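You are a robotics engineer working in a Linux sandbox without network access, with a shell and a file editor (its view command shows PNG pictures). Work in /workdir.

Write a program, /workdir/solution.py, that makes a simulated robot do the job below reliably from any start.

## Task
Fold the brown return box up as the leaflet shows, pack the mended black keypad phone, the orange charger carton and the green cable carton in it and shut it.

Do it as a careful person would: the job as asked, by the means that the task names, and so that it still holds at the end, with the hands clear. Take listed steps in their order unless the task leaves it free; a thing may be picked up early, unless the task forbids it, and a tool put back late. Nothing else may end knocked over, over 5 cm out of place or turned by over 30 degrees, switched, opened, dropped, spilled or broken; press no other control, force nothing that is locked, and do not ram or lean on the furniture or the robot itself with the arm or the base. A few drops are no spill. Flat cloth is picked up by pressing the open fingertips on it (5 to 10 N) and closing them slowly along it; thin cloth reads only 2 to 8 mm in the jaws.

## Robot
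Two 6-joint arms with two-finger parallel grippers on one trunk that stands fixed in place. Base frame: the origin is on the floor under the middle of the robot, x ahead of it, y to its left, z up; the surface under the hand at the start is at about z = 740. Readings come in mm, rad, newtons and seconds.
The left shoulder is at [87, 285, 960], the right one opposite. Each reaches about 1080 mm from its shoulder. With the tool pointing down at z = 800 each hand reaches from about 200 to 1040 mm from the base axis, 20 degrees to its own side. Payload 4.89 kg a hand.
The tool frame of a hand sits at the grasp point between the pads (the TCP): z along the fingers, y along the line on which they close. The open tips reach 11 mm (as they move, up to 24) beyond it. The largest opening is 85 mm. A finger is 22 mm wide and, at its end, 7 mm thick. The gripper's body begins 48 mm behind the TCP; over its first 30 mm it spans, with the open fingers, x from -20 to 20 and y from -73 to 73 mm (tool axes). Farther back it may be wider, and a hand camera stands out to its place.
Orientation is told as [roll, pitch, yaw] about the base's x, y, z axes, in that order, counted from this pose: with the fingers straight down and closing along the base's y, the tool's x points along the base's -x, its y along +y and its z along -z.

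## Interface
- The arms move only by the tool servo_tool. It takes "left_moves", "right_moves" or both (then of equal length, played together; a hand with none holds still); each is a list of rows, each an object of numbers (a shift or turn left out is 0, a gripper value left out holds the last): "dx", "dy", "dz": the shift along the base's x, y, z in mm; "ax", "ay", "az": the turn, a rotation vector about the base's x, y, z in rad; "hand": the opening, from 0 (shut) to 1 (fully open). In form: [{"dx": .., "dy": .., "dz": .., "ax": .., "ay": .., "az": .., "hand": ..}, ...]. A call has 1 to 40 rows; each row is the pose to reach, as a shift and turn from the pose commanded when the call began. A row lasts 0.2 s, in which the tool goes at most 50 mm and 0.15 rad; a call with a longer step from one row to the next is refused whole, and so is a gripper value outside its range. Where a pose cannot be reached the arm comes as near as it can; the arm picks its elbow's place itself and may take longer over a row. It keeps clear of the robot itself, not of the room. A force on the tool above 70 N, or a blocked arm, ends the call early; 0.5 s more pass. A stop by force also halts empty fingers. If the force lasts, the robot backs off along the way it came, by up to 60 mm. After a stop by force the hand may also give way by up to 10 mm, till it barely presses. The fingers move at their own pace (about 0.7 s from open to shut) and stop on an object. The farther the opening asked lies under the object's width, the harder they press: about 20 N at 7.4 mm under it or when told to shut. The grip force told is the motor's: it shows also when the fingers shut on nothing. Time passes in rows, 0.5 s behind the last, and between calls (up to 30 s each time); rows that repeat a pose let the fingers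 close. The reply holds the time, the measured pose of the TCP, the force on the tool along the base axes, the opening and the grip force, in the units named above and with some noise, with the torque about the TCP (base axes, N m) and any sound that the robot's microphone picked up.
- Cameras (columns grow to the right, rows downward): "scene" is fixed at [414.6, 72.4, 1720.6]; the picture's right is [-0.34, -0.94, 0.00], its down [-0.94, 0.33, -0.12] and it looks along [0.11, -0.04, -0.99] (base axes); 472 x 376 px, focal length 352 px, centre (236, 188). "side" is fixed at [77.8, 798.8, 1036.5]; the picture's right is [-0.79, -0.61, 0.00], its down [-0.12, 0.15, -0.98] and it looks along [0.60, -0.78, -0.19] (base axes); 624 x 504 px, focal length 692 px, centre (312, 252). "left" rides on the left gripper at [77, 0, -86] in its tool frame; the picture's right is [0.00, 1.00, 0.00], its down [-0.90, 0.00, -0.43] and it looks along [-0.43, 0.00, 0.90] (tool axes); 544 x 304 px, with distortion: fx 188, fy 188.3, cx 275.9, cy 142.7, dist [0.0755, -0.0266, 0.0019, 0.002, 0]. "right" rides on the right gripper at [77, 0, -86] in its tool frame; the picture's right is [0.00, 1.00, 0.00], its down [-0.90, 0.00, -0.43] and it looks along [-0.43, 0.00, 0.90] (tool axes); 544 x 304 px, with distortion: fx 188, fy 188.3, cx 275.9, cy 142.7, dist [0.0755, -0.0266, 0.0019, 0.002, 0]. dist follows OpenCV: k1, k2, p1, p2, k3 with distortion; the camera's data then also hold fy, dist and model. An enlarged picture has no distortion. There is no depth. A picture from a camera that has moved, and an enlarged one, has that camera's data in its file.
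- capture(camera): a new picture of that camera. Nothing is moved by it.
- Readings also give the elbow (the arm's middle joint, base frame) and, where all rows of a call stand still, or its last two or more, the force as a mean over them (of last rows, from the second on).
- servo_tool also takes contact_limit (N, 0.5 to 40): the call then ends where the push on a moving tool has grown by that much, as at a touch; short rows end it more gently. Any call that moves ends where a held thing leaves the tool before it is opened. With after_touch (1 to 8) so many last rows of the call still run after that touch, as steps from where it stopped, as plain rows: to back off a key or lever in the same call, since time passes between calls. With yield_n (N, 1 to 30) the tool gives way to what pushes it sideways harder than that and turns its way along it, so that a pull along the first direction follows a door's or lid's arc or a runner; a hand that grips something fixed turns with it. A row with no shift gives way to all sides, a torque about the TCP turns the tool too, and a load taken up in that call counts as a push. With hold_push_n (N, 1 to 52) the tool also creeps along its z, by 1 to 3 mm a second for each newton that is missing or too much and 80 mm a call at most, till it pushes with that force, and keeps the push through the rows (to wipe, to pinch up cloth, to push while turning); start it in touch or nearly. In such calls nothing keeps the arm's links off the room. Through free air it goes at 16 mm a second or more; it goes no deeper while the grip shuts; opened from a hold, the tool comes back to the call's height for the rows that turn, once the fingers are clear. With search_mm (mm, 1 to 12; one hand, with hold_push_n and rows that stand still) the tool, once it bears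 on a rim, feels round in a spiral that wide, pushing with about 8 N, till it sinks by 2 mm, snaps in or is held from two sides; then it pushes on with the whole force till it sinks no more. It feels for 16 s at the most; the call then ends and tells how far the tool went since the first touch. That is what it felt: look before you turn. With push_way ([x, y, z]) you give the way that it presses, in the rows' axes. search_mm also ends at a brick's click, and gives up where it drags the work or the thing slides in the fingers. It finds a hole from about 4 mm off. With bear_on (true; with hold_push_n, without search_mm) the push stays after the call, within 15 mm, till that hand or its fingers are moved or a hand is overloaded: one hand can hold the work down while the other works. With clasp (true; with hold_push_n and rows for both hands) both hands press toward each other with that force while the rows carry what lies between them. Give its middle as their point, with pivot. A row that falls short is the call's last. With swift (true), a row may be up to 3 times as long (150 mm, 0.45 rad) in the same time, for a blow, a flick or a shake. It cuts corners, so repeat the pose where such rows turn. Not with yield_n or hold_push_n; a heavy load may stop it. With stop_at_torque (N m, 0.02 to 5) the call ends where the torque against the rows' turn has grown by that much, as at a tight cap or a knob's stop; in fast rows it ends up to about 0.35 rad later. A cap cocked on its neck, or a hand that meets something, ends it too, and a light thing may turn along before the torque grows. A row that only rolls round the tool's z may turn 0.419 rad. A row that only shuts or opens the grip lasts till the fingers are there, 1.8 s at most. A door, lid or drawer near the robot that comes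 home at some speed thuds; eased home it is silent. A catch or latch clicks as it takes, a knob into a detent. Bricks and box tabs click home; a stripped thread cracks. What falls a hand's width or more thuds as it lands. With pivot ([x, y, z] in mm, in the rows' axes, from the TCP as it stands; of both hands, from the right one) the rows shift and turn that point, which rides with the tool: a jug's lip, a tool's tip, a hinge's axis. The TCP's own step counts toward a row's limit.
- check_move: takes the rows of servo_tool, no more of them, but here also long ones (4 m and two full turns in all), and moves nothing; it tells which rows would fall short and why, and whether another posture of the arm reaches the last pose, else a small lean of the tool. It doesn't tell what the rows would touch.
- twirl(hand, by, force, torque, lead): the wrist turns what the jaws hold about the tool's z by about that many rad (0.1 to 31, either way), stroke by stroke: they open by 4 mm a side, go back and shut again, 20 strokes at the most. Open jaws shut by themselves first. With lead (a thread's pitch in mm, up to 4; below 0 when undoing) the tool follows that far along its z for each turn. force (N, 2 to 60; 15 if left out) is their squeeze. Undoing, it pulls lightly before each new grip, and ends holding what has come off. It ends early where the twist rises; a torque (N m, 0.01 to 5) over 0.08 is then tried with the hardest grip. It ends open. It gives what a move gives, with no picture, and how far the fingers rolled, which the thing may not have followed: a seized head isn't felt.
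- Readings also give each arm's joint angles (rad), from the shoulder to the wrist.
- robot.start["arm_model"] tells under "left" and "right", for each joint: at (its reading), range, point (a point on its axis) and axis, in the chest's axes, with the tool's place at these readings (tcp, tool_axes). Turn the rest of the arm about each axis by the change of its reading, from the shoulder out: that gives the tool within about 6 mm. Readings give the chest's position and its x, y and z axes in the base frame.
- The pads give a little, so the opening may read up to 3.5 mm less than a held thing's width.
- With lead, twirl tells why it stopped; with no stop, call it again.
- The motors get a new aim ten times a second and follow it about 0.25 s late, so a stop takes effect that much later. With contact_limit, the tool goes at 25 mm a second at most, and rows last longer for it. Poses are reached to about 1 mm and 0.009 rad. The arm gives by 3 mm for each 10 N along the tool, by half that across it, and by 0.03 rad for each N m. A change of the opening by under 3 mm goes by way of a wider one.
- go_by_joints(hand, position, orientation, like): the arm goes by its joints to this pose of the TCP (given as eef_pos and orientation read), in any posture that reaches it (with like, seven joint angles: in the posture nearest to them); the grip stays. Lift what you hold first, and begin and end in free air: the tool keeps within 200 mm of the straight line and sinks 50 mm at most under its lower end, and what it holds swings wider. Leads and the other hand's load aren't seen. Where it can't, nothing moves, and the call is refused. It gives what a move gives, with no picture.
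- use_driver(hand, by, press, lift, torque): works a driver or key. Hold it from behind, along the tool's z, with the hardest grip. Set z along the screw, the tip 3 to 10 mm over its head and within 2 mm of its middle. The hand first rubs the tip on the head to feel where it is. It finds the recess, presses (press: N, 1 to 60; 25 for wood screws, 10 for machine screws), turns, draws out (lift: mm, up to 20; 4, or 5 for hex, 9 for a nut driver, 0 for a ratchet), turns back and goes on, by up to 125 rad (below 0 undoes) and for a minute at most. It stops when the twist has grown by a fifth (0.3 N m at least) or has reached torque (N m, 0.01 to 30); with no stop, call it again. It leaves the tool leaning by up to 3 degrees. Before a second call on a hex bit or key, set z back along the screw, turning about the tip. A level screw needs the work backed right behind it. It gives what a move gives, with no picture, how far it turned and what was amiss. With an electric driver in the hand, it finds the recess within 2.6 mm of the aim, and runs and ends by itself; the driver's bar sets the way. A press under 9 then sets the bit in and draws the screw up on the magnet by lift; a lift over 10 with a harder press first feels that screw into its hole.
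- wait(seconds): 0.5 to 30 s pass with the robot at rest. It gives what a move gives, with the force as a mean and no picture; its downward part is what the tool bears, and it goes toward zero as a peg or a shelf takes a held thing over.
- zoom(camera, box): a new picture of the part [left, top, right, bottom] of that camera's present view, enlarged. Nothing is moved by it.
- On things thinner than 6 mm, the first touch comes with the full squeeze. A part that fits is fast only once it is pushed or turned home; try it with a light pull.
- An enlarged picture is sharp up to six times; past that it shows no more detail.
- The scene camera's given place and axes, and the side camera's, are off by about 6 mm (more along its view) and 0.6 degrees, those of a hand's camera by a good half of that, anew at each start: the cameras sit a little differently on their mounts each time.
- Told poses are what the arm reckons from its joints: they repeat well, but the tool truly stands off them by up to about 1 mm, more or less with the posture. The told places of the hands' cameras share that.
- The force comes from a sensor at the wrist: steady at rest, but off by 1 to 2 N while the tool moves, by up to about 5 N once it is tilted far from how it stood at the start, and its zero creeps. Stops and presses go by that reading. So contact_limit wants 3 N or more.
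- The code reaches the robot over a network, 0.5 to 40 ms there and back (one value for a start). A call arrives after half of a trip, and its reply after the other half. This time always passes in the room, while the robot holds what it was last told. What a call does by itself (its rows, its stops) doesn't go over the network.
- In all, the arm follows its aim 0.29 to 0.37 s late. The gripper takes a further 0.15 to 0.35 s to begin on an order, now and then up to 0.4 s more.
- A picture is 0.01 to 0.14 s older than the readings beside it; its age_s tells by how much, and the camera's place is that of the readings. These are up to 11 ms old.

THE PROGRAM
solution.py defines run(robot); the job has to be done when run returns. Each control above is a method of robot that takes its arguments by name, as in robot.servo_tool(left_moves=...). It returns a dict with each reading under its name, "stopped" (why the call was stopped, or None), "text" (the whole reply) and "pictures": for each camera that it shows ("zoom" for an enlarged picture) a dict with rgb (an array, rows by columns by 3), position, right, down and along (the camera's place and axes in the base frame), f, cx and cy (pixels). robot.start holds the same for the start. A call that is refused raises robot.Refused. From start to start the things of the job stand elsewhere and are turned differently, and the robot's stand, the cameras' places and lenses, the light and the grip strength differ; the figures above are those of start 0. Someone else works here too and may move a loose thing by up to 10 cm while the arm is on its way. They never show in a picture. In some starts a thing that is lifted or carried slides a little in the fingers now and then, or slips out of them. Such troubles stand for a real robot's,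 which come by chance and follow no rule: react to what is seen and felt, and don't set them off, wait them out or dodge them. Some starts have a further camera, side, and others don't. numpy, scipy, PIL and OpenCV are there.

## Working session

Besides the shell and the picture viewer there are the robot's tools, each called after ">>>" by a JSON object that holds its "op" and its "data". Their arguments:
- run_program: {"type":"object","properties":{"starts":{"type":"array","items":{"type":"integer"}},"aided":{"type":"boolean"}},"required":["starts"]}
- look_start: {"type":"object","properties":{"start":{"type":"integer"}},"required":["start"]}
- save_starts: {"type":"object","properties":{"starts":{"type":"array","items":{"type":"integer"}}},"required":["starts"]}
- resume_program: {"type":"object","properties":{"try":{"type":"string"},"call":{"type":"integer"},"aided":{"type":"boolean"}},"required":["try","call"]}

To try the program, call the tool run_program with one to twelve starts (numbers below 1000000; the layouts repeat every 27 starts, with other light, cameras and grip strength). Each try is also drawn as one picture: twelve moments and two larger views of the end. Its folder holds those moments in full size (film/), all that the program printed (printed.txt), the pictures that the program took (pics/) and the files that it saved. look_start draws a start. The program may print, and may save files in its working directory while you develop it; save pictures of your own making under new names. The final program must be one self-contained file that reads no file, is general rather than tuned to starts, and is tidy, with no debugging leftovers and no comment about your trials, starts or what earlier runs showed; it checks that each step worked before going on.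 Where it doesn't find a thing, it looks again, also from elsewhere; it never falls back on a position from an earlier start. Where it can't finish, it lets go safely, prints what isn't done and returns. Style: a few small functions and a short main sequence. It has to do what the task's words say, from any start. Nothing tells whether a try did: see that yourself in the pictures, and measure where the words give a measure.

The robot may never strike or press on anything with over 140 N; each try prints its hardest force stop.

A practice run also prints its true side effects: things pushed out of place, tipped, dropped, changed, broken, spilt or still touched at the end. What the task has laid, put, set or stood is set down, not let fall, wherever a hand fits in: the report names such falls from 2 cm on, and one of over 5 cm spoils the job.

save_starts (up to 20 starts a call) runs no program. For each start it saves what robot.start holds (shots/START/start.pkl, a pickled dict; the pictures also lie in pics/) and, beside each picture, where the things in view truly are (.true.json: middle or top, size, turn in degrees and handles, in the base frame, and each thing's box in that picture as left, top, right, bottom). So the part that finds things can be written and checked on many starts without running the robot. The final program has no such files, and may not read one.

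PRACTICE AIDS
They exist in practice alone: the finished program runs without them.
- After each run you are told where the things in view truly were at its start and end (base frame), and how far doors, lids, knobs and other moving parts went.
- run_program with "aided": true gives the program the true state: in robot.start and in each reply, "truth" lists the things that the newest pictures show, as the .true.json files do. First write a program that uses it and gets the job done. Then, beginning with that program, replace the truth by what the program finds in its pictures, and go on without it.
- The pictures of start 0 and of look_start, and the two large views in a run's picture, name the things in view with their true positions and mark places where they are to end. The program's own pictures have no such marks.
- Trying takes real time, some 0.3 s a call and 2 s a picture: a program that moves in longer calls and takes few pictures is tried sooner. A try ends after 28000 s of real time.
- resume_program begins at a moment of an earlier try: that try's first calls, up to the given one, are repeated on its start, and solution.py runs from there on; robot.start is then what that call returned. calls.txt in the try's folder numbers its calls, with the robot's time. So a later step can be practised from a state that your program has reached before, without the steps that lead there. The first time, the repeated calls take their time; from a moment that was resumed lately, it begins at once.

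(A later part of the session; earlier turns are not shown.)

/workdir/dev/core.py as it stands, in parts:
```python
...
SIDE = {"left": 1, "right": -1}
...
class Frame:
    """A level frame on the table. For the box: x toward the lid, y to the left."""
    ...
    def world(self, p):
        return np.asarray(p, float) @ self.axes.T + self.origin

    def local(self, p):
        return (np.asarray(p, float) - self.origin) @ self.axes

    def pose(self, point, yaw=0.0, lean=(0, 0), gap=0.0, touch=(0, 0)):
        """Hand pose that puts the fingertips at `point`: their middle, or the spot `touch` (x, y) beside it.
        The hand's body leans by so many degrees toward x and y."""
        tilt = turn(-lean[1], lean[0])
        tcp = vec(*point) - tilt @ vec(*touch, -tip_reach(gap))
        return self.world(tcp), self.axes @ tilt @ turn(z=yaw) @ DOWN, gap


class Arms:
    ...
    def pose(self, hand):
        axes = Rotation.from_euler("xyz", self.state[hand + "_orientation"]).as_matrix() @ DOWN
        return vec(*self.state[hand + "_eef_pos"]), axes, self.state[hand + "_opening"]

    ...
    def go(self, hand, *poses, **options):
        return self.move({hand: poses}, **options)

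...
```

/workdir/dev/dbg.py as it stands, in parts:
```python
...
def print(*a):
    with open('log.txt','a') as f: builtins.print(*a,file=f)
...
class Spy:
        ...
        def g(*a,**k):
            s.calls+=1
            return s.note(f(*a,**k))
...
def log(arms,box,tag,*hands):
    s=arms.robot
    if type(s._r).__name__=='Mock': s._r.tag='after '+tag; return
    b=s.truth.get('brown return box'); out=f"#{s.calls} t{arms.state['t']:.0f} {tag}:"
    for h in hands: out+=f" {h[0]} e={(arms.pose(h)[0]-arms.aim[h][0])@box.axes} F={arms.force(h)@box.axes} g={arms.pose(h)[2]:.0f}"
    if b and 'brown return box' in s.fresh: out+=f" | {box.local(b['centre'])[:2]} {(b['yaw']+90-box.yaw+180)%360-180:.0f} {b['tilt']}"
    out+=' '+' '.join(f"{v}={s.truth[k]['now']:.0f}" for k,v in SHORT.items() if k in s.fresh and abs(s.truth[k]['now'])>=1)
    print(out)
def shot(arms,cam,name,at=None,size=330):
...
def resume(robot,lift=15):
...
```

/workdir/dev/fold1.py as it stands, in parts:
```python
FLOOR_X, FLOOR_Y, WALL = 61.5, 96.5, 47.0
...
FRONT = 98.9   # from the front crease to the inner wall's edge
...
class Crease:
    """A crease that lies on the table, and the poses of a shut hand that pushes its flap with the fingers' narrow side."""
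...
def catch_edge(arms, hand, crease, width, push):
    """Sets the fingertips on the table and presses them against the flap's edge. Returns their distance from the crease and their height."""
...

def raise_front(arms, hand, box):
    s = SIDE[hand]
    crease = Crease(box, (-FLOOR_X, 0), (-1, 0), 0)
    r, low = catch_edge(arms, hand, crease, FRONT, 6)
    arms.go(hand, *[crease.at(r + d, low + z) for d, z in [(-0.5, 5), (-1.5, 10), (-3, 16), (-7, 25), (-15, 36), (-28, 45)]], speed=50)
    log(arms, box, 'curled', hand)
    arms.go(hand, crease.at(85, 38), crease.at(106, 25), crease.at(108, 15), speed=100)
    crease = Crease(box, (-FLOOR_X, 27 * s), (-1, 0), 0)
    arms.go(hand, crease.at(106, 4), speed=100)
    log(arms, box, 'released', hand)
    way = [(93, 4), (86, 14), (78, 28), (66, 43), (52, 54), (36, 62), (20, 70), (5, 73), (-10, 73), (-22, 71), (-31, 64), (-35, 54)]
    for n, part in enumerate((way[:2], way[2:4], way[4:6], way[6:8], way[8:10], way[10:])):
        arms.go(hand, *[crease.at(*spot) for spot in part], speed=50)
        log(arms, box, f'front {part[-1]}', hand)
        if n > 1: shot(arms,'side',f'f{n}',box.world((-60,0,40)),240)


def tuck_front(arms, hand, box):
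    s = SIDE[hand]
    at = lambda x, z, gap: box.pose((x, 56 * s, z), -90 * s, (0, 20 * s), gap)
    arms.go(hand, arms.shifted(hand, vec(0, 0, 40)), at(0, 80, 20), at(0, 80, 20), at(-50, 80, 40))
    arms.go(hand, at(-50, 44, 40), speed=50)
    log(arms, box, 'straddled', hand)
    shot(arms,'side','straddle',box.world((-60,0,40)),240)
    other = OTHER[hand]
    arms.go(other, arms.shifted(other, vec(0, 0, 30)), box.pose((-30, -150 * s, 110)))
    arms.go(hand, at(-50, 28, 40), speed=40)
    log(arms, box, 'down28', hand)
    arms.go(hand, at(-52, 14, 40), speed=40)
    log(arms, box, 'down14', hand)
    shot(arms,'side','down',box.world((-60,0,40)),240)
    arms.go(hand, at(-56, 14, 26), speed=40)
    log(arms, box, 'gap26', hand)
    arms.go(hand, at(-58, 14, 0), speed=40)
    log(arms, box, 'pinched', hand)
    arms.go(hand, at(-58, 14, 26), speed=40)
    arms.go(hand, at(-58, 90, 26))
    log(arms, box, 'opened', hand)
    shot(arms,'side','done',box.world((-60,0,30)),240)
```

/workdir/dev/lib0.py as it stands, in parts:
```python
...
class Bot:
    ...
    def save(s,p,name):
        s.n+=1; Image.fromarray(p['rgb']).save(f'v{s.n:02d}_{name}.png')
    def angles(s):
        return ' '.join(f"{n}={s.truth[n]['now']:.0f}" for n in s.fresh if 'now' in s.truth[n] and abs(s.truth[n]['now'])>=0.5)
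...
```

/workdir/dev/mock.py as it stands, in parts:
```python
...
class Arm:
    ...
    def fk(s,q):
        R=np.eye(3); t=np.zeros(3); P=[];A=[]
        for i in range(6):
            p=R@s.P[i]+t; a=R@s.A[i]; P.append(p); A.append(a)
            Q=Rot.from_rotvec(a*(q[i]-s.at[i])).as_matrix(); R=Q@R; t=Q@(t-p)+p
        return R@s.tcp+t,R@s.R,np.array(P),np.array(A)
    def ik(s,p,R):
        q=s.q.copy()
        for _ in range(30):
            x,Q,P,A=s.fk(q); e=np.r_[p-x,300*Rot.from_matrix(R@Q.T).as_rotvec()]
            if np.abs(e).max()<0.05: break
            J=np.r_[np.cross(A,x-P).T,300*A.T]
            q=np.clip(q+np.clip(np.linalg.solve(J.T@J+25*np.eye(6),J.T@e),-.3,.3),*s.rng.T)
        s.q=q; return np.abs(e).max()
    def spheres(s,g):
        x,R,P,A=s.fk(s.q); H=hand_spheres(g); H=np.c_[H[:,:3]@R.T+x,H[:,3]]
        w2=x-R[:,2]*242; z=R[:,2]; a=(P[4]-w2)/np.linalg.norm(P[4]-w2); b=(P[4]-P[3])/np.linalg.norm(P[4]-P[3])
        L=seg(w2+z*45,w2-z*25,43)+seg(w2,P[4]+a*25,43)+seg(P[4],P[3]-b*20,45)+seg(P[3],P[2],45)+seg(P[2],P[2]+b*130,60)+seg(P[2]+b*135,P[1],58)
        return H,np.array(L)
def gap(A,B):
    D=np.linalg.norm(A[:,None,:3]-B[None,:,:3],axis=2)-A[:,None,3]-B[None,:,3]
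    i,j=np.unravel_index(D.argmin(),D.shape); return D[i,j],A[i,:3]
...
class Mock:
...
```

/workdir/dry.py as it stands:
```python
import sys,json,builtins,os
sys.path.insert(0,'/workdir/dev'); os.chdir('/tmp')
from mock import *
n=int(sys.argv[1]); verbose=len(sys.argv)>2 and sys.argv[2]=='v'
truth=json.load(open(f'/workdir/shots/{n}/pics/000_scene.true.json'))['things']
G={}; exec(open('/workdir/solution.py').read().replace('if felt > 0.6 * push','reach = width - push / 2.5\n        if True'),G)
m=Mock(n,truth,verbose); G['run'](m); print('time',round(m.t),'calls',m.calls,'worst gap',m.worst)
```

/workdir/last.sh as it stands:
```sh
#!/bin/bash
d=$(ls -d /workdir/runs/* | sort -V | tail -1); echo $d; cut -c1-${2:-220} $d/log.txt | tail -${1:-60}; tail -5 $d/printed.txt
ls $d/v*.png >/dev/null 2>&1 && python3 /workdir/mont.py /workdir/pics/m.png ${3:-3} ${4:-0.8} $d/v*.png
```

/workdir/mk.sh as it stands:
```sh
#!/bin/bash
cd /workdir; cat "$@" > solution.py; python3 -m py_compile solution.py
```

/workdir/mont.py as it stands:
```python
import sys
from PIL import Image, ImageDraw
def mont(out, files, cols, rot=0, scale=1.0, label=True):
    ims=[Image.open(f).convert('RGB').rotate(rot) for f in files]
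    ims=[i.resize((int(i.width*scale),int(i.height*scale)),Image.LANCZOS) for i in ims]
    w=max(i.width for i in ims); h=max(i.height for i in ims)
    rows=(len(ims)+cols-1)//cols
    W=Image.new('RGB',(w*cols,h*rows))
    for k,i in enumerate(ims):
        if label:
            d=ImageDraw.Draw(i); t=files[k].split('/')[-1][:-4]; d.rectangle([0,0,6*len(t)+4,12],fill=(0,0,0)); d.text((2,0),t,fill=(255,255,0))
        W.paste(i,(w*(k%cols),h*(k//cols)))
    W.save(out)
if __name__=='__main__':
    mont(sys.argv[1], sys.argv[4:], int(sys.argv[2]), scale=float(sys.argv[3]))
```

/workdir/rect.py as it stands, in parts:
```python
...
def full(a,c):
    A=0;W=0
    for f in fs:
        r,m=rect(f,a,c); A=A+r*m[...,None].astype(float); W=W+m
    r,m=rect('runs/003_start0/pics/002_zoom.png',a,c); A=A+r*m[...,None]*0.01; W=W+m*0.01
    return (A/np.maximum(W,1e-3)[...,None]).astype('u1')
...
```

View /workdir/pics/m.png

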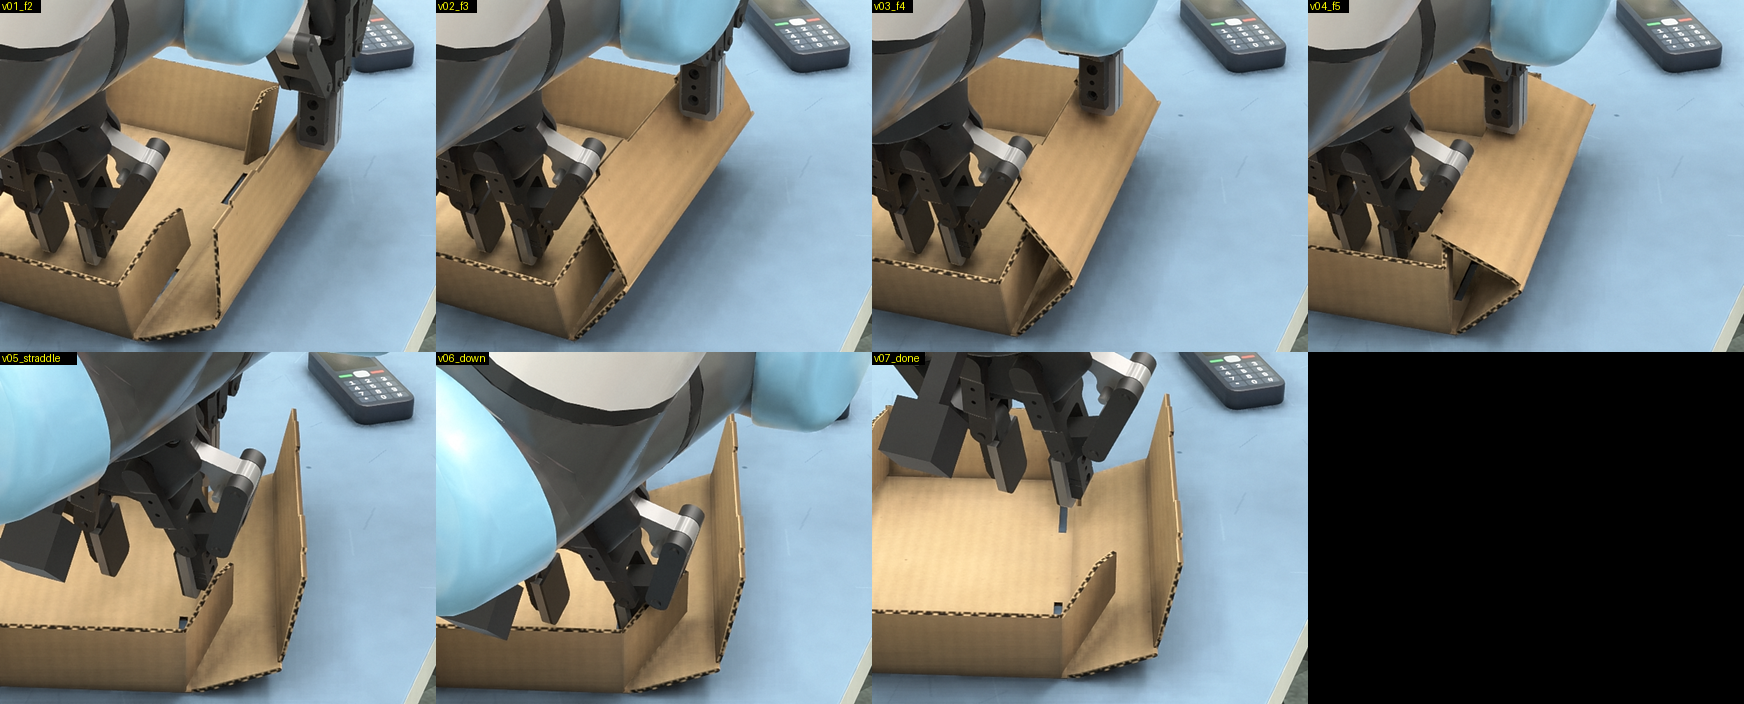

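View /workdir/pics/leafA.png

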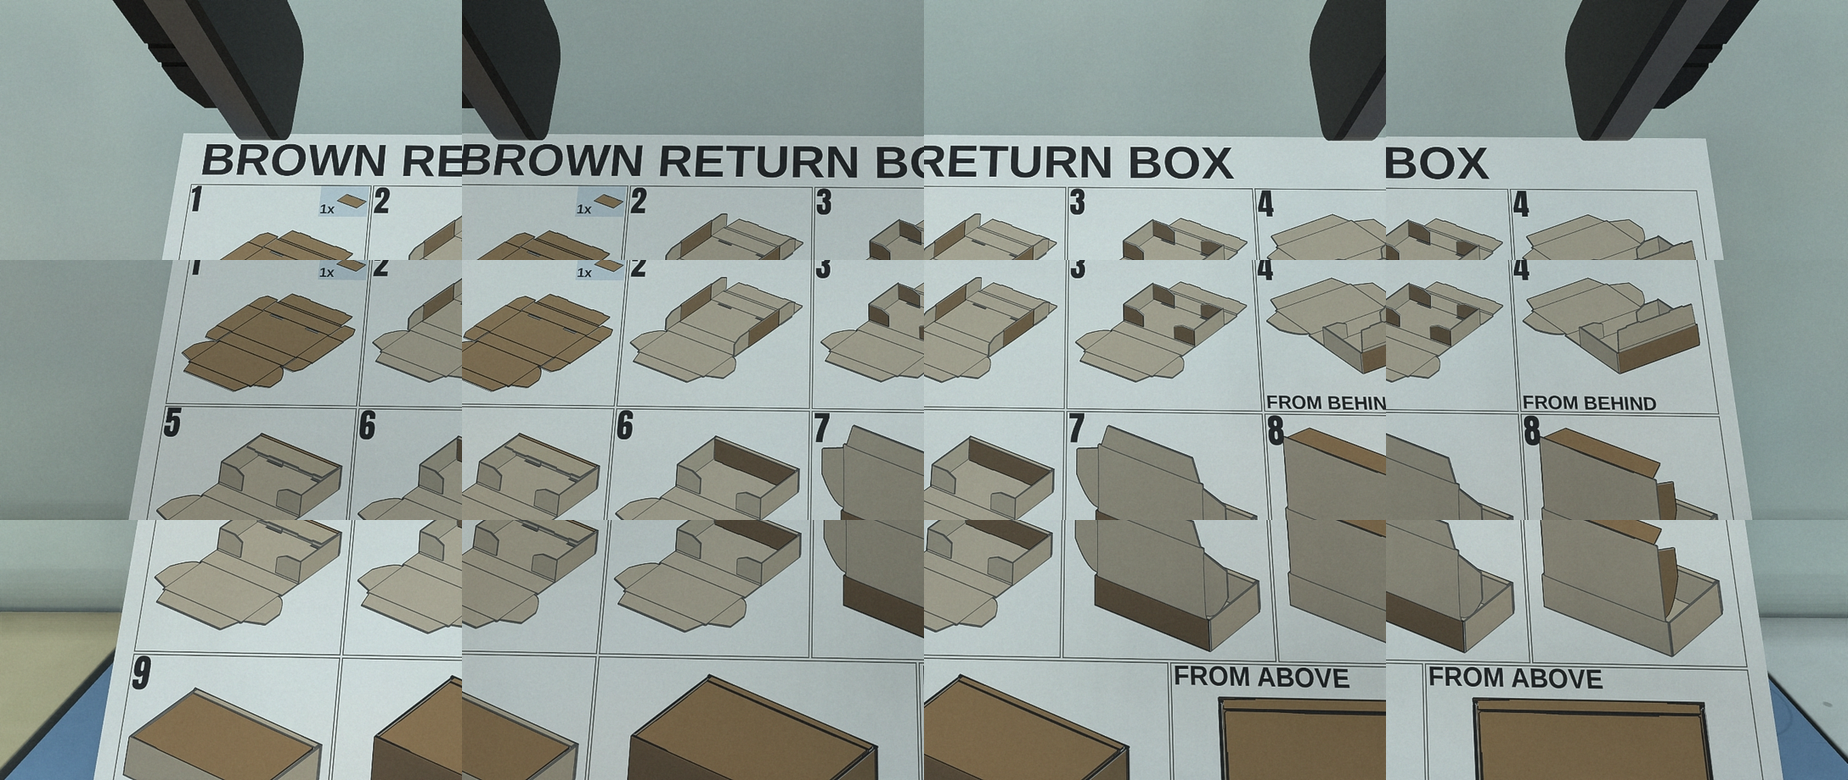

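```bash
cd /workdir && python3 -c "
import json
d=json.load(open('shots/24/pics/000_scene.true.json'))
for t in d['things']: print(t)
print([k for k in d])
"; cat runs/023_start24/printed.txt | tail -5; cat runs/023_start24/calls.txt | tail -45 | cut -c1-160
```

```text
{'name': 'brown return box', 'centre': [524.0, 34.0, 741.0], 'size': [193.0, 123.0, 3.0], 'yaw': -95.0, 'tilt': 0, 'foot_top_z': [740.0, 743.0], 'box': [173, 158, 247, 229]}
{'name': 'mended black keypad phone', 'centre': [507.0, -213.0, 748.0], 'size': [45.0, 104.0, 16.0], 'yaw': -139.0, 'tilt': 0, 'foot_top_z': [740.0, 756.0], 'box': [256, 236, 293, 254]}
{'name': 'brown return box inside', 'top': [525.0, 34.0, 743.0], 'size': [166.0, 86.0], 'yaw': -95.0}
{'name': 'orange charger carton', 'centre': [645.0, -195.0, 752.0], 'size': [44.0, 68.0, 24.0], 'yaw': 56.0, 'tilt': 0, 'foot_top_z': [740.0, 764.0], 'box': [282, 192, 310, 214]}
{'name': 'green cable carton', 'centre': [777.0, -201.0, 749.0], 'size': [38.0, 70.0, 18.0], 'yaw': -100.0, 'tilt': 0, 'foot_top_z': [740.0, 758.0], 'box': [309, 156, 335, 182]}
{'name': 'brown return box left side', 'centre': [535.0, 153.0, 741.0], 'moves': 'turns', 'axis': [1.0, -0.09, 0.0], 'pivot': [532.0, 130.0, 741.0], 'now': 0.0, 'shut_open': [90.0, 0.0], 'box': [162, 152, 197, 186]}
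{'name': 'brown return box left back ear', 'centre': [619.0, 145.0, 741.0], 'handles': [[638.0, 134.0, 741.0]], 'moves': 'turns', 'axis': [-0.09, -1.0, 0.0], 'pivot': [593.0, 149.0, 741.0], 'now': 0.0, 'shut_open': [90.0, 0.0], 'box': [188, 138, 210, 150]}
{'name': 'brown return box back wall', 'centre': [609.0, 26.0, 741.0], 'moves': 'turns', 'axis': [-0.09, -1.0, 0.0], 'pivot': [585.0, 28.0, 741.0], 'now': -0.0, 'shut_open': [90.0, 0.0], 'box': [201, 146, 258, 198]}
{'name': 'brown return box left front ear', 'centre': [448.0, 161.0, 741.0], 'handles': [[424.0, 154.0, 741.0]], 'moves': 'turns', 'axis': [0.09, 1.0, 0.0], 'pivot': [477.0, 159.0, 741.0], 'now': -0.0, 'shut_open': [90.0, 0.0], 'box': [151, 177, 172, 200]}
{'name': 'yellow polishing cloth', 'centre': [503.0, -472.0, 760.0], 'corners': [[438.0, -547.0, 741.0], [521.0, -552.0, 741.0], [578.0, -421.0, 741.0], [499.0, -382.0, 752.0]], 'top_z': 808.0, 'own_corners': [[578.0, -421.0, 741.0], [560.0, -513.0, 743.0], [438.0, -547.0, 741.0], [525.0, -409.0, 750.0]], 'lies_open': 0.24}
{'name': 'brown return box front wall', 'centre': [439.0, 41.0, 741.0], 'moves': 'turns', 'axis': [0.09, 1.0, 0.0], 'pivot': [462.0, 39.0, 741.0], 'now': -0.0, 'shut_open': [90.0, 0.0], 'box': [162, 187, 220, 242]}
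{'name': 'brown return box left lid wing', 'centre': [701.0, 127.0, 741.0], 'handles': [[713.0, 140.0, 741.0]], 'moves': 'turns', 'axis': [1.0, -0.09, 0.0], 'pivot': [697.0, 110.0, 741.0], 'now': 0.0, 'shut_open': [90.0, 0.0], 'box': [210, 118, 233, 145]}
{'name': 'brown return box wall top', 'centre': [412.0, 44.0, 741.0], 'moves': 'turns', 'axis': [0.09, 1.0, 0.0], 'pivot': [416.0, 43.0, 741.0], 'now': -0.0, 'shut_open': [90.0, 0.0], 'box': [161, 200, 209, 242]}
{'name': 'brown return box lid', 'centre': [688.0, 19.0, 741.0], 'moves': 'turns', 'axis': [-0.09, -1.0, 0.0], 'pivot': [632.0, 24.0, 741.0], 'now': -0.0, 'shut_open': [90.0, 0.0], 'box': [211, 121, 280, 185]}
{'name': 'brown return box inner wall', 'centre': [386.0, 46.0, 741.0], 'handles': [[371.0, 48.0, 741.0]], 'moves': 'turns', 'axis': [0.09, 1.0, 0.0], 'pivot': [409.0, 44.0, 741.0], 'now': -0.0, 'shut_open': [90.0, 0.0], 'box': [151, 202, 208, 253]}
{'name': 'green bench cloth', 'centre': [724.0, -476.0, 765.0], 'corners': [[644.0, -461.0, 755.0], [642.0, -536.0, 745.0], [792.0, -534.0, 752.0], [783.0, -388.0, 760.0]], 'top_z': 808.0, 'own_corners': [[644.0, -461.0, 755.0], [642.0, -536.0, 745.0], [688.0, -518.0, 767.0], [749.0, -366.0, 741.0]], 'lies_open': 0.22, 'box': [363, 201, 422, 233]}
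['time_s', 'things']
46 76.8 s servo_tool
47 76.8 s capture
48 79.9 s servo_tool
49 83.5 s servo_tool
50 85.8 s servo_tool
51 87.5 s servo_tool
52 91.2 s servo_tool
53 93.5 s servo_tool
54 94.5 s servo_tool
55 94.5 s capture
56 95.6 s servo_tool
57 96.6 s servo_tool
58 97.9 s servo_tool
59 97.9 s capture
60 99.2 s servo_tool
61 100.2 s servo_tool
62 101.2 s servo_tool
63 102.1 s servo_tool
64 103.3 s servo_tool
65 105.6 s servo_tool
66 107.0 s servo_tool
67 108.1 s servo_tool
68 109.5 s servo_tool
69 111.0 s servo_tool
70 112.4 s servo_tool
71 112.5 s capture
72 112.5 s zoom
73 114.1 s servo_tool
74 114.2 s zoom
75 115.8 s servo_tool
76 115.8 s zoom
77 117.5 s servo_tool
78 117.5 s zoom
79 118.7 s servo_tool
80 120.6 s servo_tool
81 120.6 s zoom
82 122.2 s servo_tool
83 123.3 s servo_tool
84 124.3 s servo_tool
85 124.4 s zoom
86 126.0 s servo_tool
87 127.5 s servo_tool
88 128.9 s servo_tool
89 130.0 s servo_tool
90 130.0 s zoom
```

```bash
cd /workdir && cat > dev/boxm.py <<'EOF'
"""Kinematic model of the box (dev): sample points of each panel for given crease angles."""
import numpy as np, cv2
from scipy.spatial.transform import Rotation as Rot
def rect(x0,x1,y0,y1): return [(x0,y0),(x1,y0),(x1,y1),(x0,y1)]
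mir=lambda P:[(x,-y) for x,y in P]
WING=[(215,93),(199,130.7),(157,130.7),(142.7,123.3),(129.3,114.5),(121,106.4),(116.7,100),(115,93)]
BE=[(58.5,100),(112.7,100),(112.7,131),(93,141.8),(58.5,141.8)]
FE=[(-58.5,100),(-117.7,100),(-117.7,131),(-97.5,141.8),(-58.5,141.8)]
# name: parent, hinge point, axis, outline
P={'floor':(None,None,None,rect(-61.5,61.5,-96.5,96.5)),
'LS':('floor',(0,96.5),(1,0),rect(-58.5,58.5,96.5,143.7)),'RS':('floor',(0,-96.5),(-1,0),rect(-58.5,58.5,-143.7,-96.5)),
'LBE':('LS',(58.2,0),(0,-1),BE),'RBE':('RS',(58.2,0),(0,-1),mir(BE)),'LFE':('LS',(-58.2,0),(0,1),FE),'RFE':('RS',(-58.2,0),(0,1),mir(FE)),
'FW':('floor',(-61.5,0),(0,1),rect(-108.6,-61.5,-98.7,98.7)),'WT':('FW',(-108.6,0),(0,1),rect(-115.6,-108.6,-94,94)),'IW':('WT',(-115.6,0),(0,1),rect(-160.4,-115.6,-91,91)),
'BW':('floor',(61.5,0),(0,-1),rect(61.5,108.5,-96.5,96.5)),'LID':('BW',(108.5,0),(0,-1),rect(108.5,221.5,-92.8,92.8)),
'FL':('LID',(221.5,0),(0,-1),[(221.5,-87),(259.7,-74.5),(259.7,74.5),(221.5,87)]),'LW':('LID',(0,92),(1,0),WING),'RW':('LID',(0,-92),(-1,0),mir(WING))}
def grid(poly,step=2.5):
    poly=np.array(poly,np.float32); lo,hi=poly.min(0),poly.max(0)
    G=[(x,y) for x in np.arange(lo[0],hi[0],step) for y in np.arange(lo[1],hi[1],step) if cv2.pointPolygonTest(poly,(float(x),float(y)),False)>=0]
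    for a,b in zip(poly,np.roll(poly,-1,0)): G+=list(np.linspace(a,b,int(np.linalg.norm(b-a)/1.5)+2))
    return np.c_[np.array(G),np.full(len(G),1.5)]
GR={k:grid(v[3]) for k,v in P.items()}
def frames(ang):
    F={}
    for k,(par,h,ax,_) in P.items():
        if par is None: F[k]=(np.eye(3),np.zeros(3)); continue
        R0,t0=F[par]; h=np.array([*h,1.5]); Q=Rot.from_rotvec(np.array([*ax,0.])*np.radians(ang.get(k,0))).as_matrix()
        F[k]=(R0@Q,R0@(h-Q@h)+t0)
    return F
def points(ang): return {k:GR[k]@R.T+t for k,(R,t) in frames(ang).items()}
def outlines(ang): return {k:np.c_[np.array(P[k][3]),np.full(len(P[k][3]),1.5)]@R.T+t for k,(R,t) in frames(ang).items()}
def clear(S,ang,below=8):
    """spheres in the box frame -> {panel: clearance}"""
    from scipy.spatial import cKDTree
    out={}
    for k,pts in points(ang).items():
        d=cKDTree(pts).query(S[:,:3])[0]-S[:,3]-1.5
        if d.min()<below: out[k]=round(float(d.min()),1)
    return out
def draw(name,ang,spheres,scale=2.0):
    from PIL import Image,ImageDraw
    W,H=int(520*scale),int(330*scale); im=Image.new('RGB',(W*2,H),'white'); d=ImageDraw.Draw(im)
    for v,(i,sg,off) in enumerate(((0,1,230),(1,-1,260))):
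        f=lambda p:(v*W+(sg*p[i]+off)*scale,H-(p[2]+15)*scale)
        d.line([(v*W,H-15*scale),(v*W+W,H-15*scale)],fill='blue')
        for S,c in zip(spheres,('red','green','gray')):
            for s in S:
                x,y=f(s); r=s[3]*scale
                if v*W<x<v*W+W: d.ellipse([x-r,y-r,x+r,y+r],outline=c)
        for k,o in outlines(ang).items(): d.line([f(p) for p in [*o,o[0]]],fill='brown',width=2)
    im.save(name)
EOF
cat > dev/chk.py <<'EOF'
"""clearance of given hand poses: against the box and each other"""
import sys,os; sys.path.insert(0,'/workdir/dev')
from mock import *; import boxm
exec(open('/workdir/dev/core.py').read())
np.set_printoptions(precision=1,suppress=True,linewidth=200)
class Rig:
    def __init__(s,n,box):
        s.m=Mock(n); s.box=box
    def put(s,h,pose):
        a=s.m.arm[h]; x,R,_,_=a.fk(a.q); rv=Rot.from_matrix(pose[1]@R.T).as_rotvec()
        for t in np.linspace(0,1,12): e=a.ik(x+(pose[0]-x)*t,Rot.from_rotvec(rv*t).as_matrix()@R)
        S=np.concatenate(a.spheres(pose[2])); S[:,:3]=s.box.local(S[:,:3]); return S,e
    def check(s,tag,ang,poses,pic=None,below=8):
        S={}; out=tag
        for h,p in poses.items():
            S[h],e=s.put(h,p); out+=f' | {h[0]} {boxm.clear(S[h],ang,below)}'+(f' REACH{e:.0f}' if e>1 else '')
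            big=S[h][S[h][:,3]>4.5]; low=(big[:,2]-big[:,3]).min()
            if low<8: out+=f' LOW{low:.0f}'
        if len(S)==2: g=gap(S['left'],S['right']); out+=f' | gap {g[0]:.0f} at {g[1]}'
        print(out)
        if pic: boxm.draw(pic,ang,list(S.values()))
EOF
cat > /tmp/c1.py <<'EOF'
exec(open('/workdir/dev/chk.py').read())
for n,org in ((24,(560,68,740)),(0,(400,150,740))):
  box=Frame(org,0); rig=Rig(n,box)
  base=dict(LS=68,RS=68,LFE=84,RFE=84,LBE=84,RBE=84)
  for name,hold in (('A',box.pose((22,12,0),0,(22,20),0)),('B',box.pose((18,10,0),-90,(22,20),0)),('C',box.pose((25,30,0),-45,(15,22),0)),('D',box.pose((25,25,0),-135,(15,22),0))):
    print(name)
    rig.check('s1 end',dict(base,FW=90,WT=52,IW=16),dict(left=hold,right=box.pose((-25,-27,65),0,(0,-10),touch=(11,0))))
    rig.check('s2 arc',dict(base,FW=90,WT=52,IW=16),dict(left=hold,right=box.pose((-25,-15,65),90,(-5,-12),50,touch=(32,0))),pic=f'/workdir/pics/c{name}.png')
    rig.check('s2 hor',dict(base,LS=85,RS=85,FW=90,WT=70,IW=20),dict(left=hold,right=box.pose((-23,-15,52),90,(-5,-12),50,touch=(32,0))))
    rig.check('s2 pin',dict(base,LS=90,RS=90,FW=90,WT=90,IW=90,LFE=90,RFE=90),dict(left=hold,right=box.pose((-58,-15,18),90,(0,-12),10)))
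EOF
python3 /tmp/c1.py
```

```text
A
s1 end | l {'floor': -4.3, 'LBE': -3.2} | r {'IW': -1.2} | gap 28 at [ -9.7  57.7 135.2]
s2 arc | l {'floor': -4.3, 'LBE': -3.2} | r {'IW': -2.1} | gap 48 at [ -9.7  57.7 135.2]
s2 hor | l {'floor': -4.3, 'LS': 1.2, 'LBE': -2.0} | r {'IW': -1.7} | gap 48 at [47.5 -6.4 87. ]
s2 pin | l {'floor': -4.3, 'LS': -0.8, 'LBE': -1.9} | r {'FW': 0.0, 'WT': 0.0, 'IW': -0.0} | gap 42 at [ -9.7  57.7 135.2]
B
s1 end | l {'floor': -4.9, 'LBE': 7.2} | r {'IW': -1.2} | gap 45 at [-0.7 36.4 99.1]
s2 arc | l {'floor': -4.9, 'LBE': 7.2} | r {'IW': -2.1} | gap 41 at [ 8.2 27.5 72.2]
s2 hor | l {'floor': -4.9, 'LBE': 3.9} | r {'IW': -1.7} | gap 40 at [11.7 23.9 61.4]
s2 pin | l {'floor': -4.9, 'LBE': 1.2} | r {'FW': 0.0, 'WT': 0.0, 'IW': -0.0} | gap 44 at [ 8.2 27.5 72.2]
C
s1 end | l {'floor': -5.1, 'LBE': -6.8} | r {'IW': -1.2} | gap 43 at [ 11.2  28.1 103.1]
s2 arc | l {'floor': -5.1, 'LBE': -6.8} | r {'IW': -2.1} | gap 39 at [ 11.2  28.1 103.1]
s2 hor | l {'floor': -5.1, 'LS': 5.8, 'LBE': -7.4} | r {'IW': -1.7} | gap 36 at [ 11.2  28.1 103.1]
s2 pin | l {'floor': -5.1, 'LS': 3.2, 'LBE': -6.7} | r {'FW': 0.0, 'WT': 0.0, 'IW': -0.0} | gap 41 at [ 16.3  23.3 103.7]
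D
s1 end | l {'floor': -4.7, 'LBE': 2.1} | r {'IW': -1.2} | gap 43 at [ 30.2  49.1 155.2]
s2 arc | l {'floor': -4.7, 'LBE': 2.1} | r {'IW': -2.1} | gap 57 at [ 30.2  49.1 155.2]
s2 hor | l {'floor': -4.7, 'LBE': 2.3} | r {'IW': -1.7} | gap 58 at [ 30.2  49.1 155.2]
s2 pin | l {'floor': -4.7, 'LS': 6.2, 'LBE': 2.7} | r {'FW': 0.0, 'WT': 0.0, 'IW': -0.0} | gap 61 at [ 30.2  49.1 155.2]
A
s1 end | l {'floor': -4.3, 'LBE': -3.2} | r {'IW': -1.2} | gap 28 at [ -9.7  57.7 135.2]
s2 arc | l {'floor': -4.3, 'LBE': -3.2} | r {'IW': -2.1} | gap 48 at [ -9.7  57.7 135.2]
s2 hor | l {'floor': -4.3, 'LS': 1.2, 'LBE': -2.0} | r {'IW': -1.7} | gap 48 at [47.5 -6.4 87. ]
s2 pin | l {'floor': -4.3, 'LS': -0.8, 'LBE': -1.9} | r {'FW': 0.0, 'WT': 0.0, 'IW': -0.0} | gap 42 at [ -9.7  57.7 135.2]
B
s1 end | l {'floor': -4.9, 'LBE': 7.2} | r {'IW': -1.2} | gap 45 at [-0.7 36.4 99.1]
s2 arc | l {'floor': -4.9, 'LBE': 7.2} | r {'IW': -2.1} | gap 41 at [ 8.2 27.5 72.2]
s2 hor | l {'floor': -4.9, 'LBE': 3.9} | r {'IW': -1.7} | gap 40 at [11.7 23.9 61.4]
s2 pin | l {'floor': -4.9, 'LBE': 1.2} | r {'FW': 0.0, 'WT': 0.0, 'IW': -0.0} | gap 44 at [ 8.2 27.5 72.2]
C
s1 end | l {'floor': -5.1, 'LBE': -6.8} | r {'IW': -1.2} | gap 43 at [ 11.2  28.1 103.1]
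s2 arc | l {'floor': -5.1, 'LBE': -6.8} | r {'IW': -2.1} | gap 39 at [ 11.2  28.1 103.1]
s2 hor | l {'floor': -5.1, 'LS': 5.8, 'LBE': -7.4} | r {'IW': -1.7} | gap 36 at [ 11.2  28.1 103.1]
s2 pin | l {'floor': -5.1, 'LS': 3.2, 'LBE': -6.7} | r {'FW': 0.0, 'WT': 0.0, 'IW': -0.0} | gap 41 at [ 16.3  23.3 103.7]
D
s1 end | l {'floor': -4.7, 'LBE': 2.1} | r {'IW': -1.2} | gap 43 at [ 30.2  49.1 155.2]
s2 arc | l {'floor': -4.7, 'LBE': 2.1} | r {'IW': -2.1} | gap 57 at [ 30.2  49.1 155.2]
s2 hor | l {'floor': -4.7, 'LBE': 2.3} | r {'IW': -1.7} | gap 58 at [ 30.2  49.1 155.2]
s2 pin | l {'floor': -4.7, 'LS': 6.2, 'LBE': 2.7} | r {'FW': 0.0, 'WT': 0.0, 'IW': -0.0} | gap 61 at [ 30.2  49.1 155.2]
```

```bash
cd /workdir && python3 - <<'EOF'
s=open('dev/fold1.py').read()
i=s.index('def raise_front')
s=s[:i]+'''def raise_front(arms, hand, box):
    s = SIDE[hand]
    crease = Crease(box, (-FLOOR_X, 0), (-1, 0), 0)
    r, low = catch_edge(arms, hand, crease, FRONT, 6)
    arms.go(hand, *[crease.at(r + d, low + z) for d, z in [(-0.5, 5), (-1.5, 10), (-3, 16), (-7, 25), (-15, 36), (-28, 45)]], speed=50)
    log(arms, box, 'curled', hand)
    arms.go(hand, crease.at(85, 38), crease.at(106, 25), crease.at(108, 15), speed=100)
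    at = lambda away, z: box.pose((-FLOOR_X - away, 15 * s, z), 0, (0, 10 * s), touch=(11, 0))
    arms.go(hand, at(106, 5), speed=100)
    log(arms, box, 'released', hand)
    way = [(93, 5), (86, 14), (78, 28), (66, 43), (52, 54), (36, 62), (20, 70), (5, 73), (-10, 73), (-24, 70), (-35, 64)]
    for n, part in enumerate((way[:6], way[6:8], way[8:10], way[10:])):
        arms.go(hand, *[at(*spot) for spot in part], speed=50)
        log(arms, box, f'front {part[-1]}', hand)
        if n > 1: shot(arms,'side',f'f{n}',box.world((-60,0,40)),240)
    arms.go(hand, at(-22, 73), at(-5, 78), at(15, 78), at(40, 75), at(70, 75), speed=100)
    log(arms, box, 'front released', hand)


def tuck_front(arms, hand, box):
    s = SIDE[hand]
    def at(away, z, gap, lean=0):
        return box.pose((-FLOOR_X - away, 10 * s, z), -90 * s, (lean, 12 * s), gap, touch=(gap / 2, 0))
    arms.go(hand, at(80, 70, 50, -8))
    shot(arms,'side','open',box.world((-60,0,40)),240)
    arms.go(hand, *[at(*spot, 50, -8) for spot in [(45, 68), (25, 70), (10, 73), (-4, 73), (-18, 70), (-28, 63)]], speed=60)
    log(arms, box, 'over', hand)
    for spot in [(-31, 54, 50), (-31, 44, 48), (-28, 34, 42), (-22, 26, 30), (-15, 20, 19)]:
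        arms.go(hand, at(*spot), speed=40)
        log(arms, box, f'down {spot}', hand)
        shot(arms,'side',f'd{spot[1]}',box.world((-60,0,40)),240)
    arms.go(hand, at(-3.5, 20, 0), speed=20)
    log(arms, box, 'pinched', hand)
    shot(arms,'side','pinch',box.world((-60,0,40)),240)
    arms.go(hand, at(-16, 20, 25), speed=200)
    arms.go(hand, at(-16, 90, 25))
    log(arms, box, 'opened', hand)
    shot(arms,'side','done',box.world((-60,0,30)),240)


def hold_back(arms, hand, box):
    s = SIDE[hand]
    at = lambda z: box.pose((15, -5 * s, z), -90 * s, (20, s * 15))
    arms.go(hand, at(40))
    arms.go(hand, at(16))
    arms.go(hand, at(-5), speed=40)
    log(arms, box, 'hold', hand)
'''
open('dev/fold1.py','w').write(s)
EOF
cat > dev/m2.py <<'EOF'
def run(robot):
    robot,arms,box=resume(robot)
    hold_back(arms,'left',box)
    shot(arms,'right',None)
    raise_front(arms,'right',box)
    tuck_front(arms,'right',box)
EOF
./mk.sh dev/core.py dev/dbg.py dev/fold1.py dev/m2.py && python3 dry.py 24
```

```text
time 36 calls 26 worst gap (np.float64(11.707892733787645), 'after down (-31, 44, 48)')
```

>>> {"op": "resume_program", "data": {"try": "021_start24", "call": 53, "aided": true}}

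```text
start 24: the program ran to its end; ended at 138 s after 40 calls; force stops 0; side effects: return box is still touched; return box roll is still touched; return box inner is still touched; picture: runs/024_start24/film.png
truly, at the start (base frame, mm): brown return box middle [524.0, 34.0, 741.0], turned -95.0 degrees; mended black keypad phone middle [507.0, -213.0, 748.0], turned -139.0 degrees; brown return box inside top [525.0, 34.0, 743.0], turned -95.0 degrees; orange charger carton middle [645.0, -195.0, 752.0], turned 56.0 degrees; green cable carton middle [777.0, -201.0, 749.0], turned -100.0 degrees; brown return box left side middle [535.0, 153.0, 741.0], turned to 0.0 degrees (shut 90.0, open 0.0); brown return box left back ear middle [619.0, 145.0, 741.0], turned to 0.0 degrees (shut 90.0, open 0.0); brown return box back wall middle [609.0, 26.0, 741.0], turned to -0.0 degrees (shut 90.0, open 0.0); brown return box left front ear middle [448.0, 161.0, 741.0], turned to -0.0 degrees (shut 90.0, open 0.0); yellow polishing cloth middle [503.0, -472.0, 760.0], its own corners [[578.0, -421.0, 741.0], [560.0, -513.0, 743.0], [438.0, -547.0, 741.0], [525.0, -409.0, 750.0]], 24% lying open; brown return box front wall middle [439.0, 41.0, 741.0], turned to -0.0 degrees (shut 90.0, open 0.0); brown return box left lid wing middle [701.0, 127.0, 741.0], turned to 0.0 degrees (shut 90.0, open 0.0); brown return box wall top middle [412.0, 44.0, 741.0], turned to -0.0 degrees (shut 90.0, open 0.0); brown return box lid middle [688.0, 19.0, 741.0], turned to -0.0 degrees (shut 90.0, open 0.0); brown return box inner wall middle [386.0, 46.0, 741.0], turned to -0.0 degrees (shut 90.0, open 0.0); green bench cloth middle [724.0, -476.0, 765.0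], its own corners [[644.0, -461.0, 755.0], [642.0, -536.0, 745.0], [688.0, -518.0, 767.0], [749.0, -366.0, 741.0]], 22% lying open
truly, at the end (base frame, mm): brown return box middle [567.0, 69.0, 741.0], turned -90.0 degrees; mended black keypad phone middle [507.0, -213.0, 748.0], turned -139.0 degrees; brown return box inside top [569.0, 69.0, 743.0], turned -90.0 degrees; orange charger carton middle [645.0, -195.0, 752.0], turned 56.0 degrees; green cable carton middle [777.0, -201.0, 749.0], turned -100.0 degrees; brown return box inner wall middle [510.0, 69.0, 808.0], turned to 6.8 degrees (shut 90.0, open 0.0); brown return box wall top middle [492.0, 69.0, 789.0], turned to 55.5 degrees (shut 90.0, open 0.0); brown return box front wall middle [498.0, 69.0, 764.0], turned to 70.9 degrees (shut 90.0, open 0.0); brown return box back wall middle [652.0, 69.0, 741.0], turned to 0.0 degrees (shut 90.0, open 0.0); brown return box right front ear middle [506.0, -5.0, 771.0], turned to 84.5 degrees (shut 90.0, open 0.0); brown return box left back ear middle [628.0, 145.0, 770.0], turned to 83.8 degrees (shut 90.0, open 0.0); brown return box right back ear middle [628.0, -7.0, 770.0], turned to 84.4 degrees (shut 90.0, open 0.0); brown return box left front ear middle [506.0, 142.0, 771.0], turned to 84.2 degrees (shut 90.0, open 0.0); brown return box left side middle [567.0, 171.0, 765.0], turned to 77.3 degrees (shut 90.0, open 0.0); brown return box right side middle [567.0, -33.0, 765.0], turned to 76.6 degrees (shut 90.0, open 0.0); brown return box lid middle [732.0, 69.0, 742.0], turned to 0.1 degrees (shut 90.0, open 0.0)
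truly, parts that move: brown return box left side turns from 90 (shut) to 0 (open) degrees: 0 at the start, 0 to 85.2 on the way, 77.3 at the end; brown return box left back ear turns from 90 (shut) to 0 (open) degrees: 0 at the start, 0 to 83.9 on the way, 83.8 at the end; brown return box back wall turns from 90 (shut) to 0 (open) degrees: -0 at the start, -0 to 0.1 on the way, 0 at the end; brown return box left front ear turns from 90 (shut) to 0 (open) degrees: -0 at the start, -0 to 112.6 on the way, 84.2 at the end; brown return box front wall turns from 90 (shut) to 0 (open) degrees: -0 at the start, -0 to 95.2 on the way, 70.9 at the end; brown return box left lid wing turns from 90 (shut) to 0 (open) degrees: 0 at the start, 0 to 0 on the way, 0 at the end; brown return box wall top turns from 90 (shut) to 0 (open) degrees: -0 at the start, -0 to 77.9 on the way, 55.5 at the end; brown return box lid turns from 90 (shut) to 0 (open) degrees: -0 at the start, -0.1 to 0.1 on the way, 0.1 at the end
```

```bash
cd /workdir && ./last.sh 40 220 4 0.75
```

```text
/workdir/runs/024_start24
#5 t98 hold: l e=[ 1.7  0.1 10.2] F=[-7.2  2.1 25.5] g=0 | [0. 0.] 0 0 LS=69 RS=67 LFE=83 RFE=84 LBE=84 RBE=84
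#11 t104 edge low=-0.1 reach=-2.4 push=6.6: r e=[-1.4  0.   0.2] F=[-6.2  0.3  0.5] g=0 | [1. 0.] 0 0 LS=69 RS=67 LFE=83 RFE=84 LBE=84 RBE=84
#12 t106 curled: r e=[-1.4  0.2  1. ] F=[-6.1  0.1  3.4] g=0 | [3. 0.] 0 0 LS=69 RS=67 LFE=83 RFE=84 LBE=84 RBE=84 WT=43 IW=20
#14 t109 released: r e=[ 0.4 -0.1  0.2] F=[ 0.6  1.  -0.4] g=0 | [3. 0.] 0 0 LS=69 RS=67 LFE=83 RFE=84 LBE=84 RBE=84 WT=16 IW=4
#15 t112 front (36, 62): r e=[-0.4 -0.1  0.1] F=[-3.6  0.8  1. ] g=0 | [3. 0.] 0 0 LS=69 RS=67 LFE=83 RFE=84 LBE=84 RBE=84 FW=28 WT=52 IW=17
#16 t114 front (5, 73): r e=[ 0.  -0.1  0.8] F=[-3.1  1.1  3.4] g=0 | [3. 0.] 0 0 LS=69 RS=67 LFE=83 RFE=84 LBE=84 RBE=84 FW=56 WT=52 IW=16
#17 t115 front (-24, 70): r e=[ 0.4 -0.2  1.4] F=[-1.4  0.4  3.6] g=0 | [3. 0.] 0 0 LS=69 RS=68 LFE=96 RFE=97 LBE=84 RBE=84 FW=80 WT=52 IW=15
#20 t116 front (-35, 64): r e=[ 1.1 -0.1  2.6] F=[0.2 0.2 5.9] g=0 | [3. 0.] 0 0 LS=72 RS=71 LFE=111 RFE=112 LBE=84 RBE=84 FW=90 WT=52 IW=15
#22 t118 front released: r e=[0.4 0.2 0.2] F=[0.3 0.8 0.7] g=0 | [3. 0.] 0 0 LS=72 RS=71 LFE=83 RFE=84 LBE=84 RBE=84 FW=43 WT=27 IW=6
#25 t125 over: r e=[ 0.9 -0.1  1.8] F=[-1.8  1.   4.7] g=50 | [3. 0.] 0 0 LS=74 RS=73 LFE=110 RFE=110 LBE=84 RBE=84 FW=95 WT=42 IW=10
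#26 t126 down (-31, 54, 50): r e=[2.  0.6 2.7] F=[0.8 1.8 5.8] g=52 | [3. 0.] 0 0 LS=76 RS=75 LFE=113 RFE=113 LBE=84 RBE=84 FW=94 WT=50 IW=13
#28 t128 down (-31, 44, 48): r e=[1.5 0.2 2.8] F=[-0.1  2.8  5.5] g=52 | [3. 0.] 0 0 LS=77 RS=76 LFE=106 RFE=107 LBE=84 RBE=84 FW=91 WT=51 IW=13
#30 t130 down (-28, 34, 42): r e=[1.5 0.6 3.2] F=[1.5 2.  7.8] g=46 | [3. 0.] 0 0 LS=78 RS=78 LFE=102 RFE=103 LBE=84 RBE=84 FW=88 WT=55 IW=15
#32 t131 down (-22, 26, 30): r e=[1.8 0.7 4.3] F=[ 1.   4.3 10.2] g=41 | [3. 0.] 0 0 LS=81 RS=80 LFE=99 RFE=101 LBE=84 RBE=84 FW=82 WT=66 IW=17
#34 t132 down (-15, 20, 19): r e=[1.7 1.  9.3] F=[-0.6  2.4 21.2] g=41 | [3. 0.] 0 0 LS=81 RS=80 LFE=97 RFE=98 LBE=84 RBE=84 FW=80 WT=67 IW=19
#36 t134 pinched: r e=[1.8 0.9 8.8] F=[-1.7  2.3 21.1] g=41 | [3. 0.] 0 0 LS=82 RS=81 LFE=94 RFE=96 LBE=84 RBE=84 FW=78 WT=70 IW=19
   STOP stopped in row 2 (right hand): the held thing left the tool; the commanded pose is now the measured one
#39 t138 opened: r e=[0. 0. 0.] F=[-1.5  1.9  3.8] g=33 | [5. 0.] 0 0 LS=77 RS=77 LFE=84 RFE=85 LBE=84 RBE=84 FW=71 WT=60 IW=7
```

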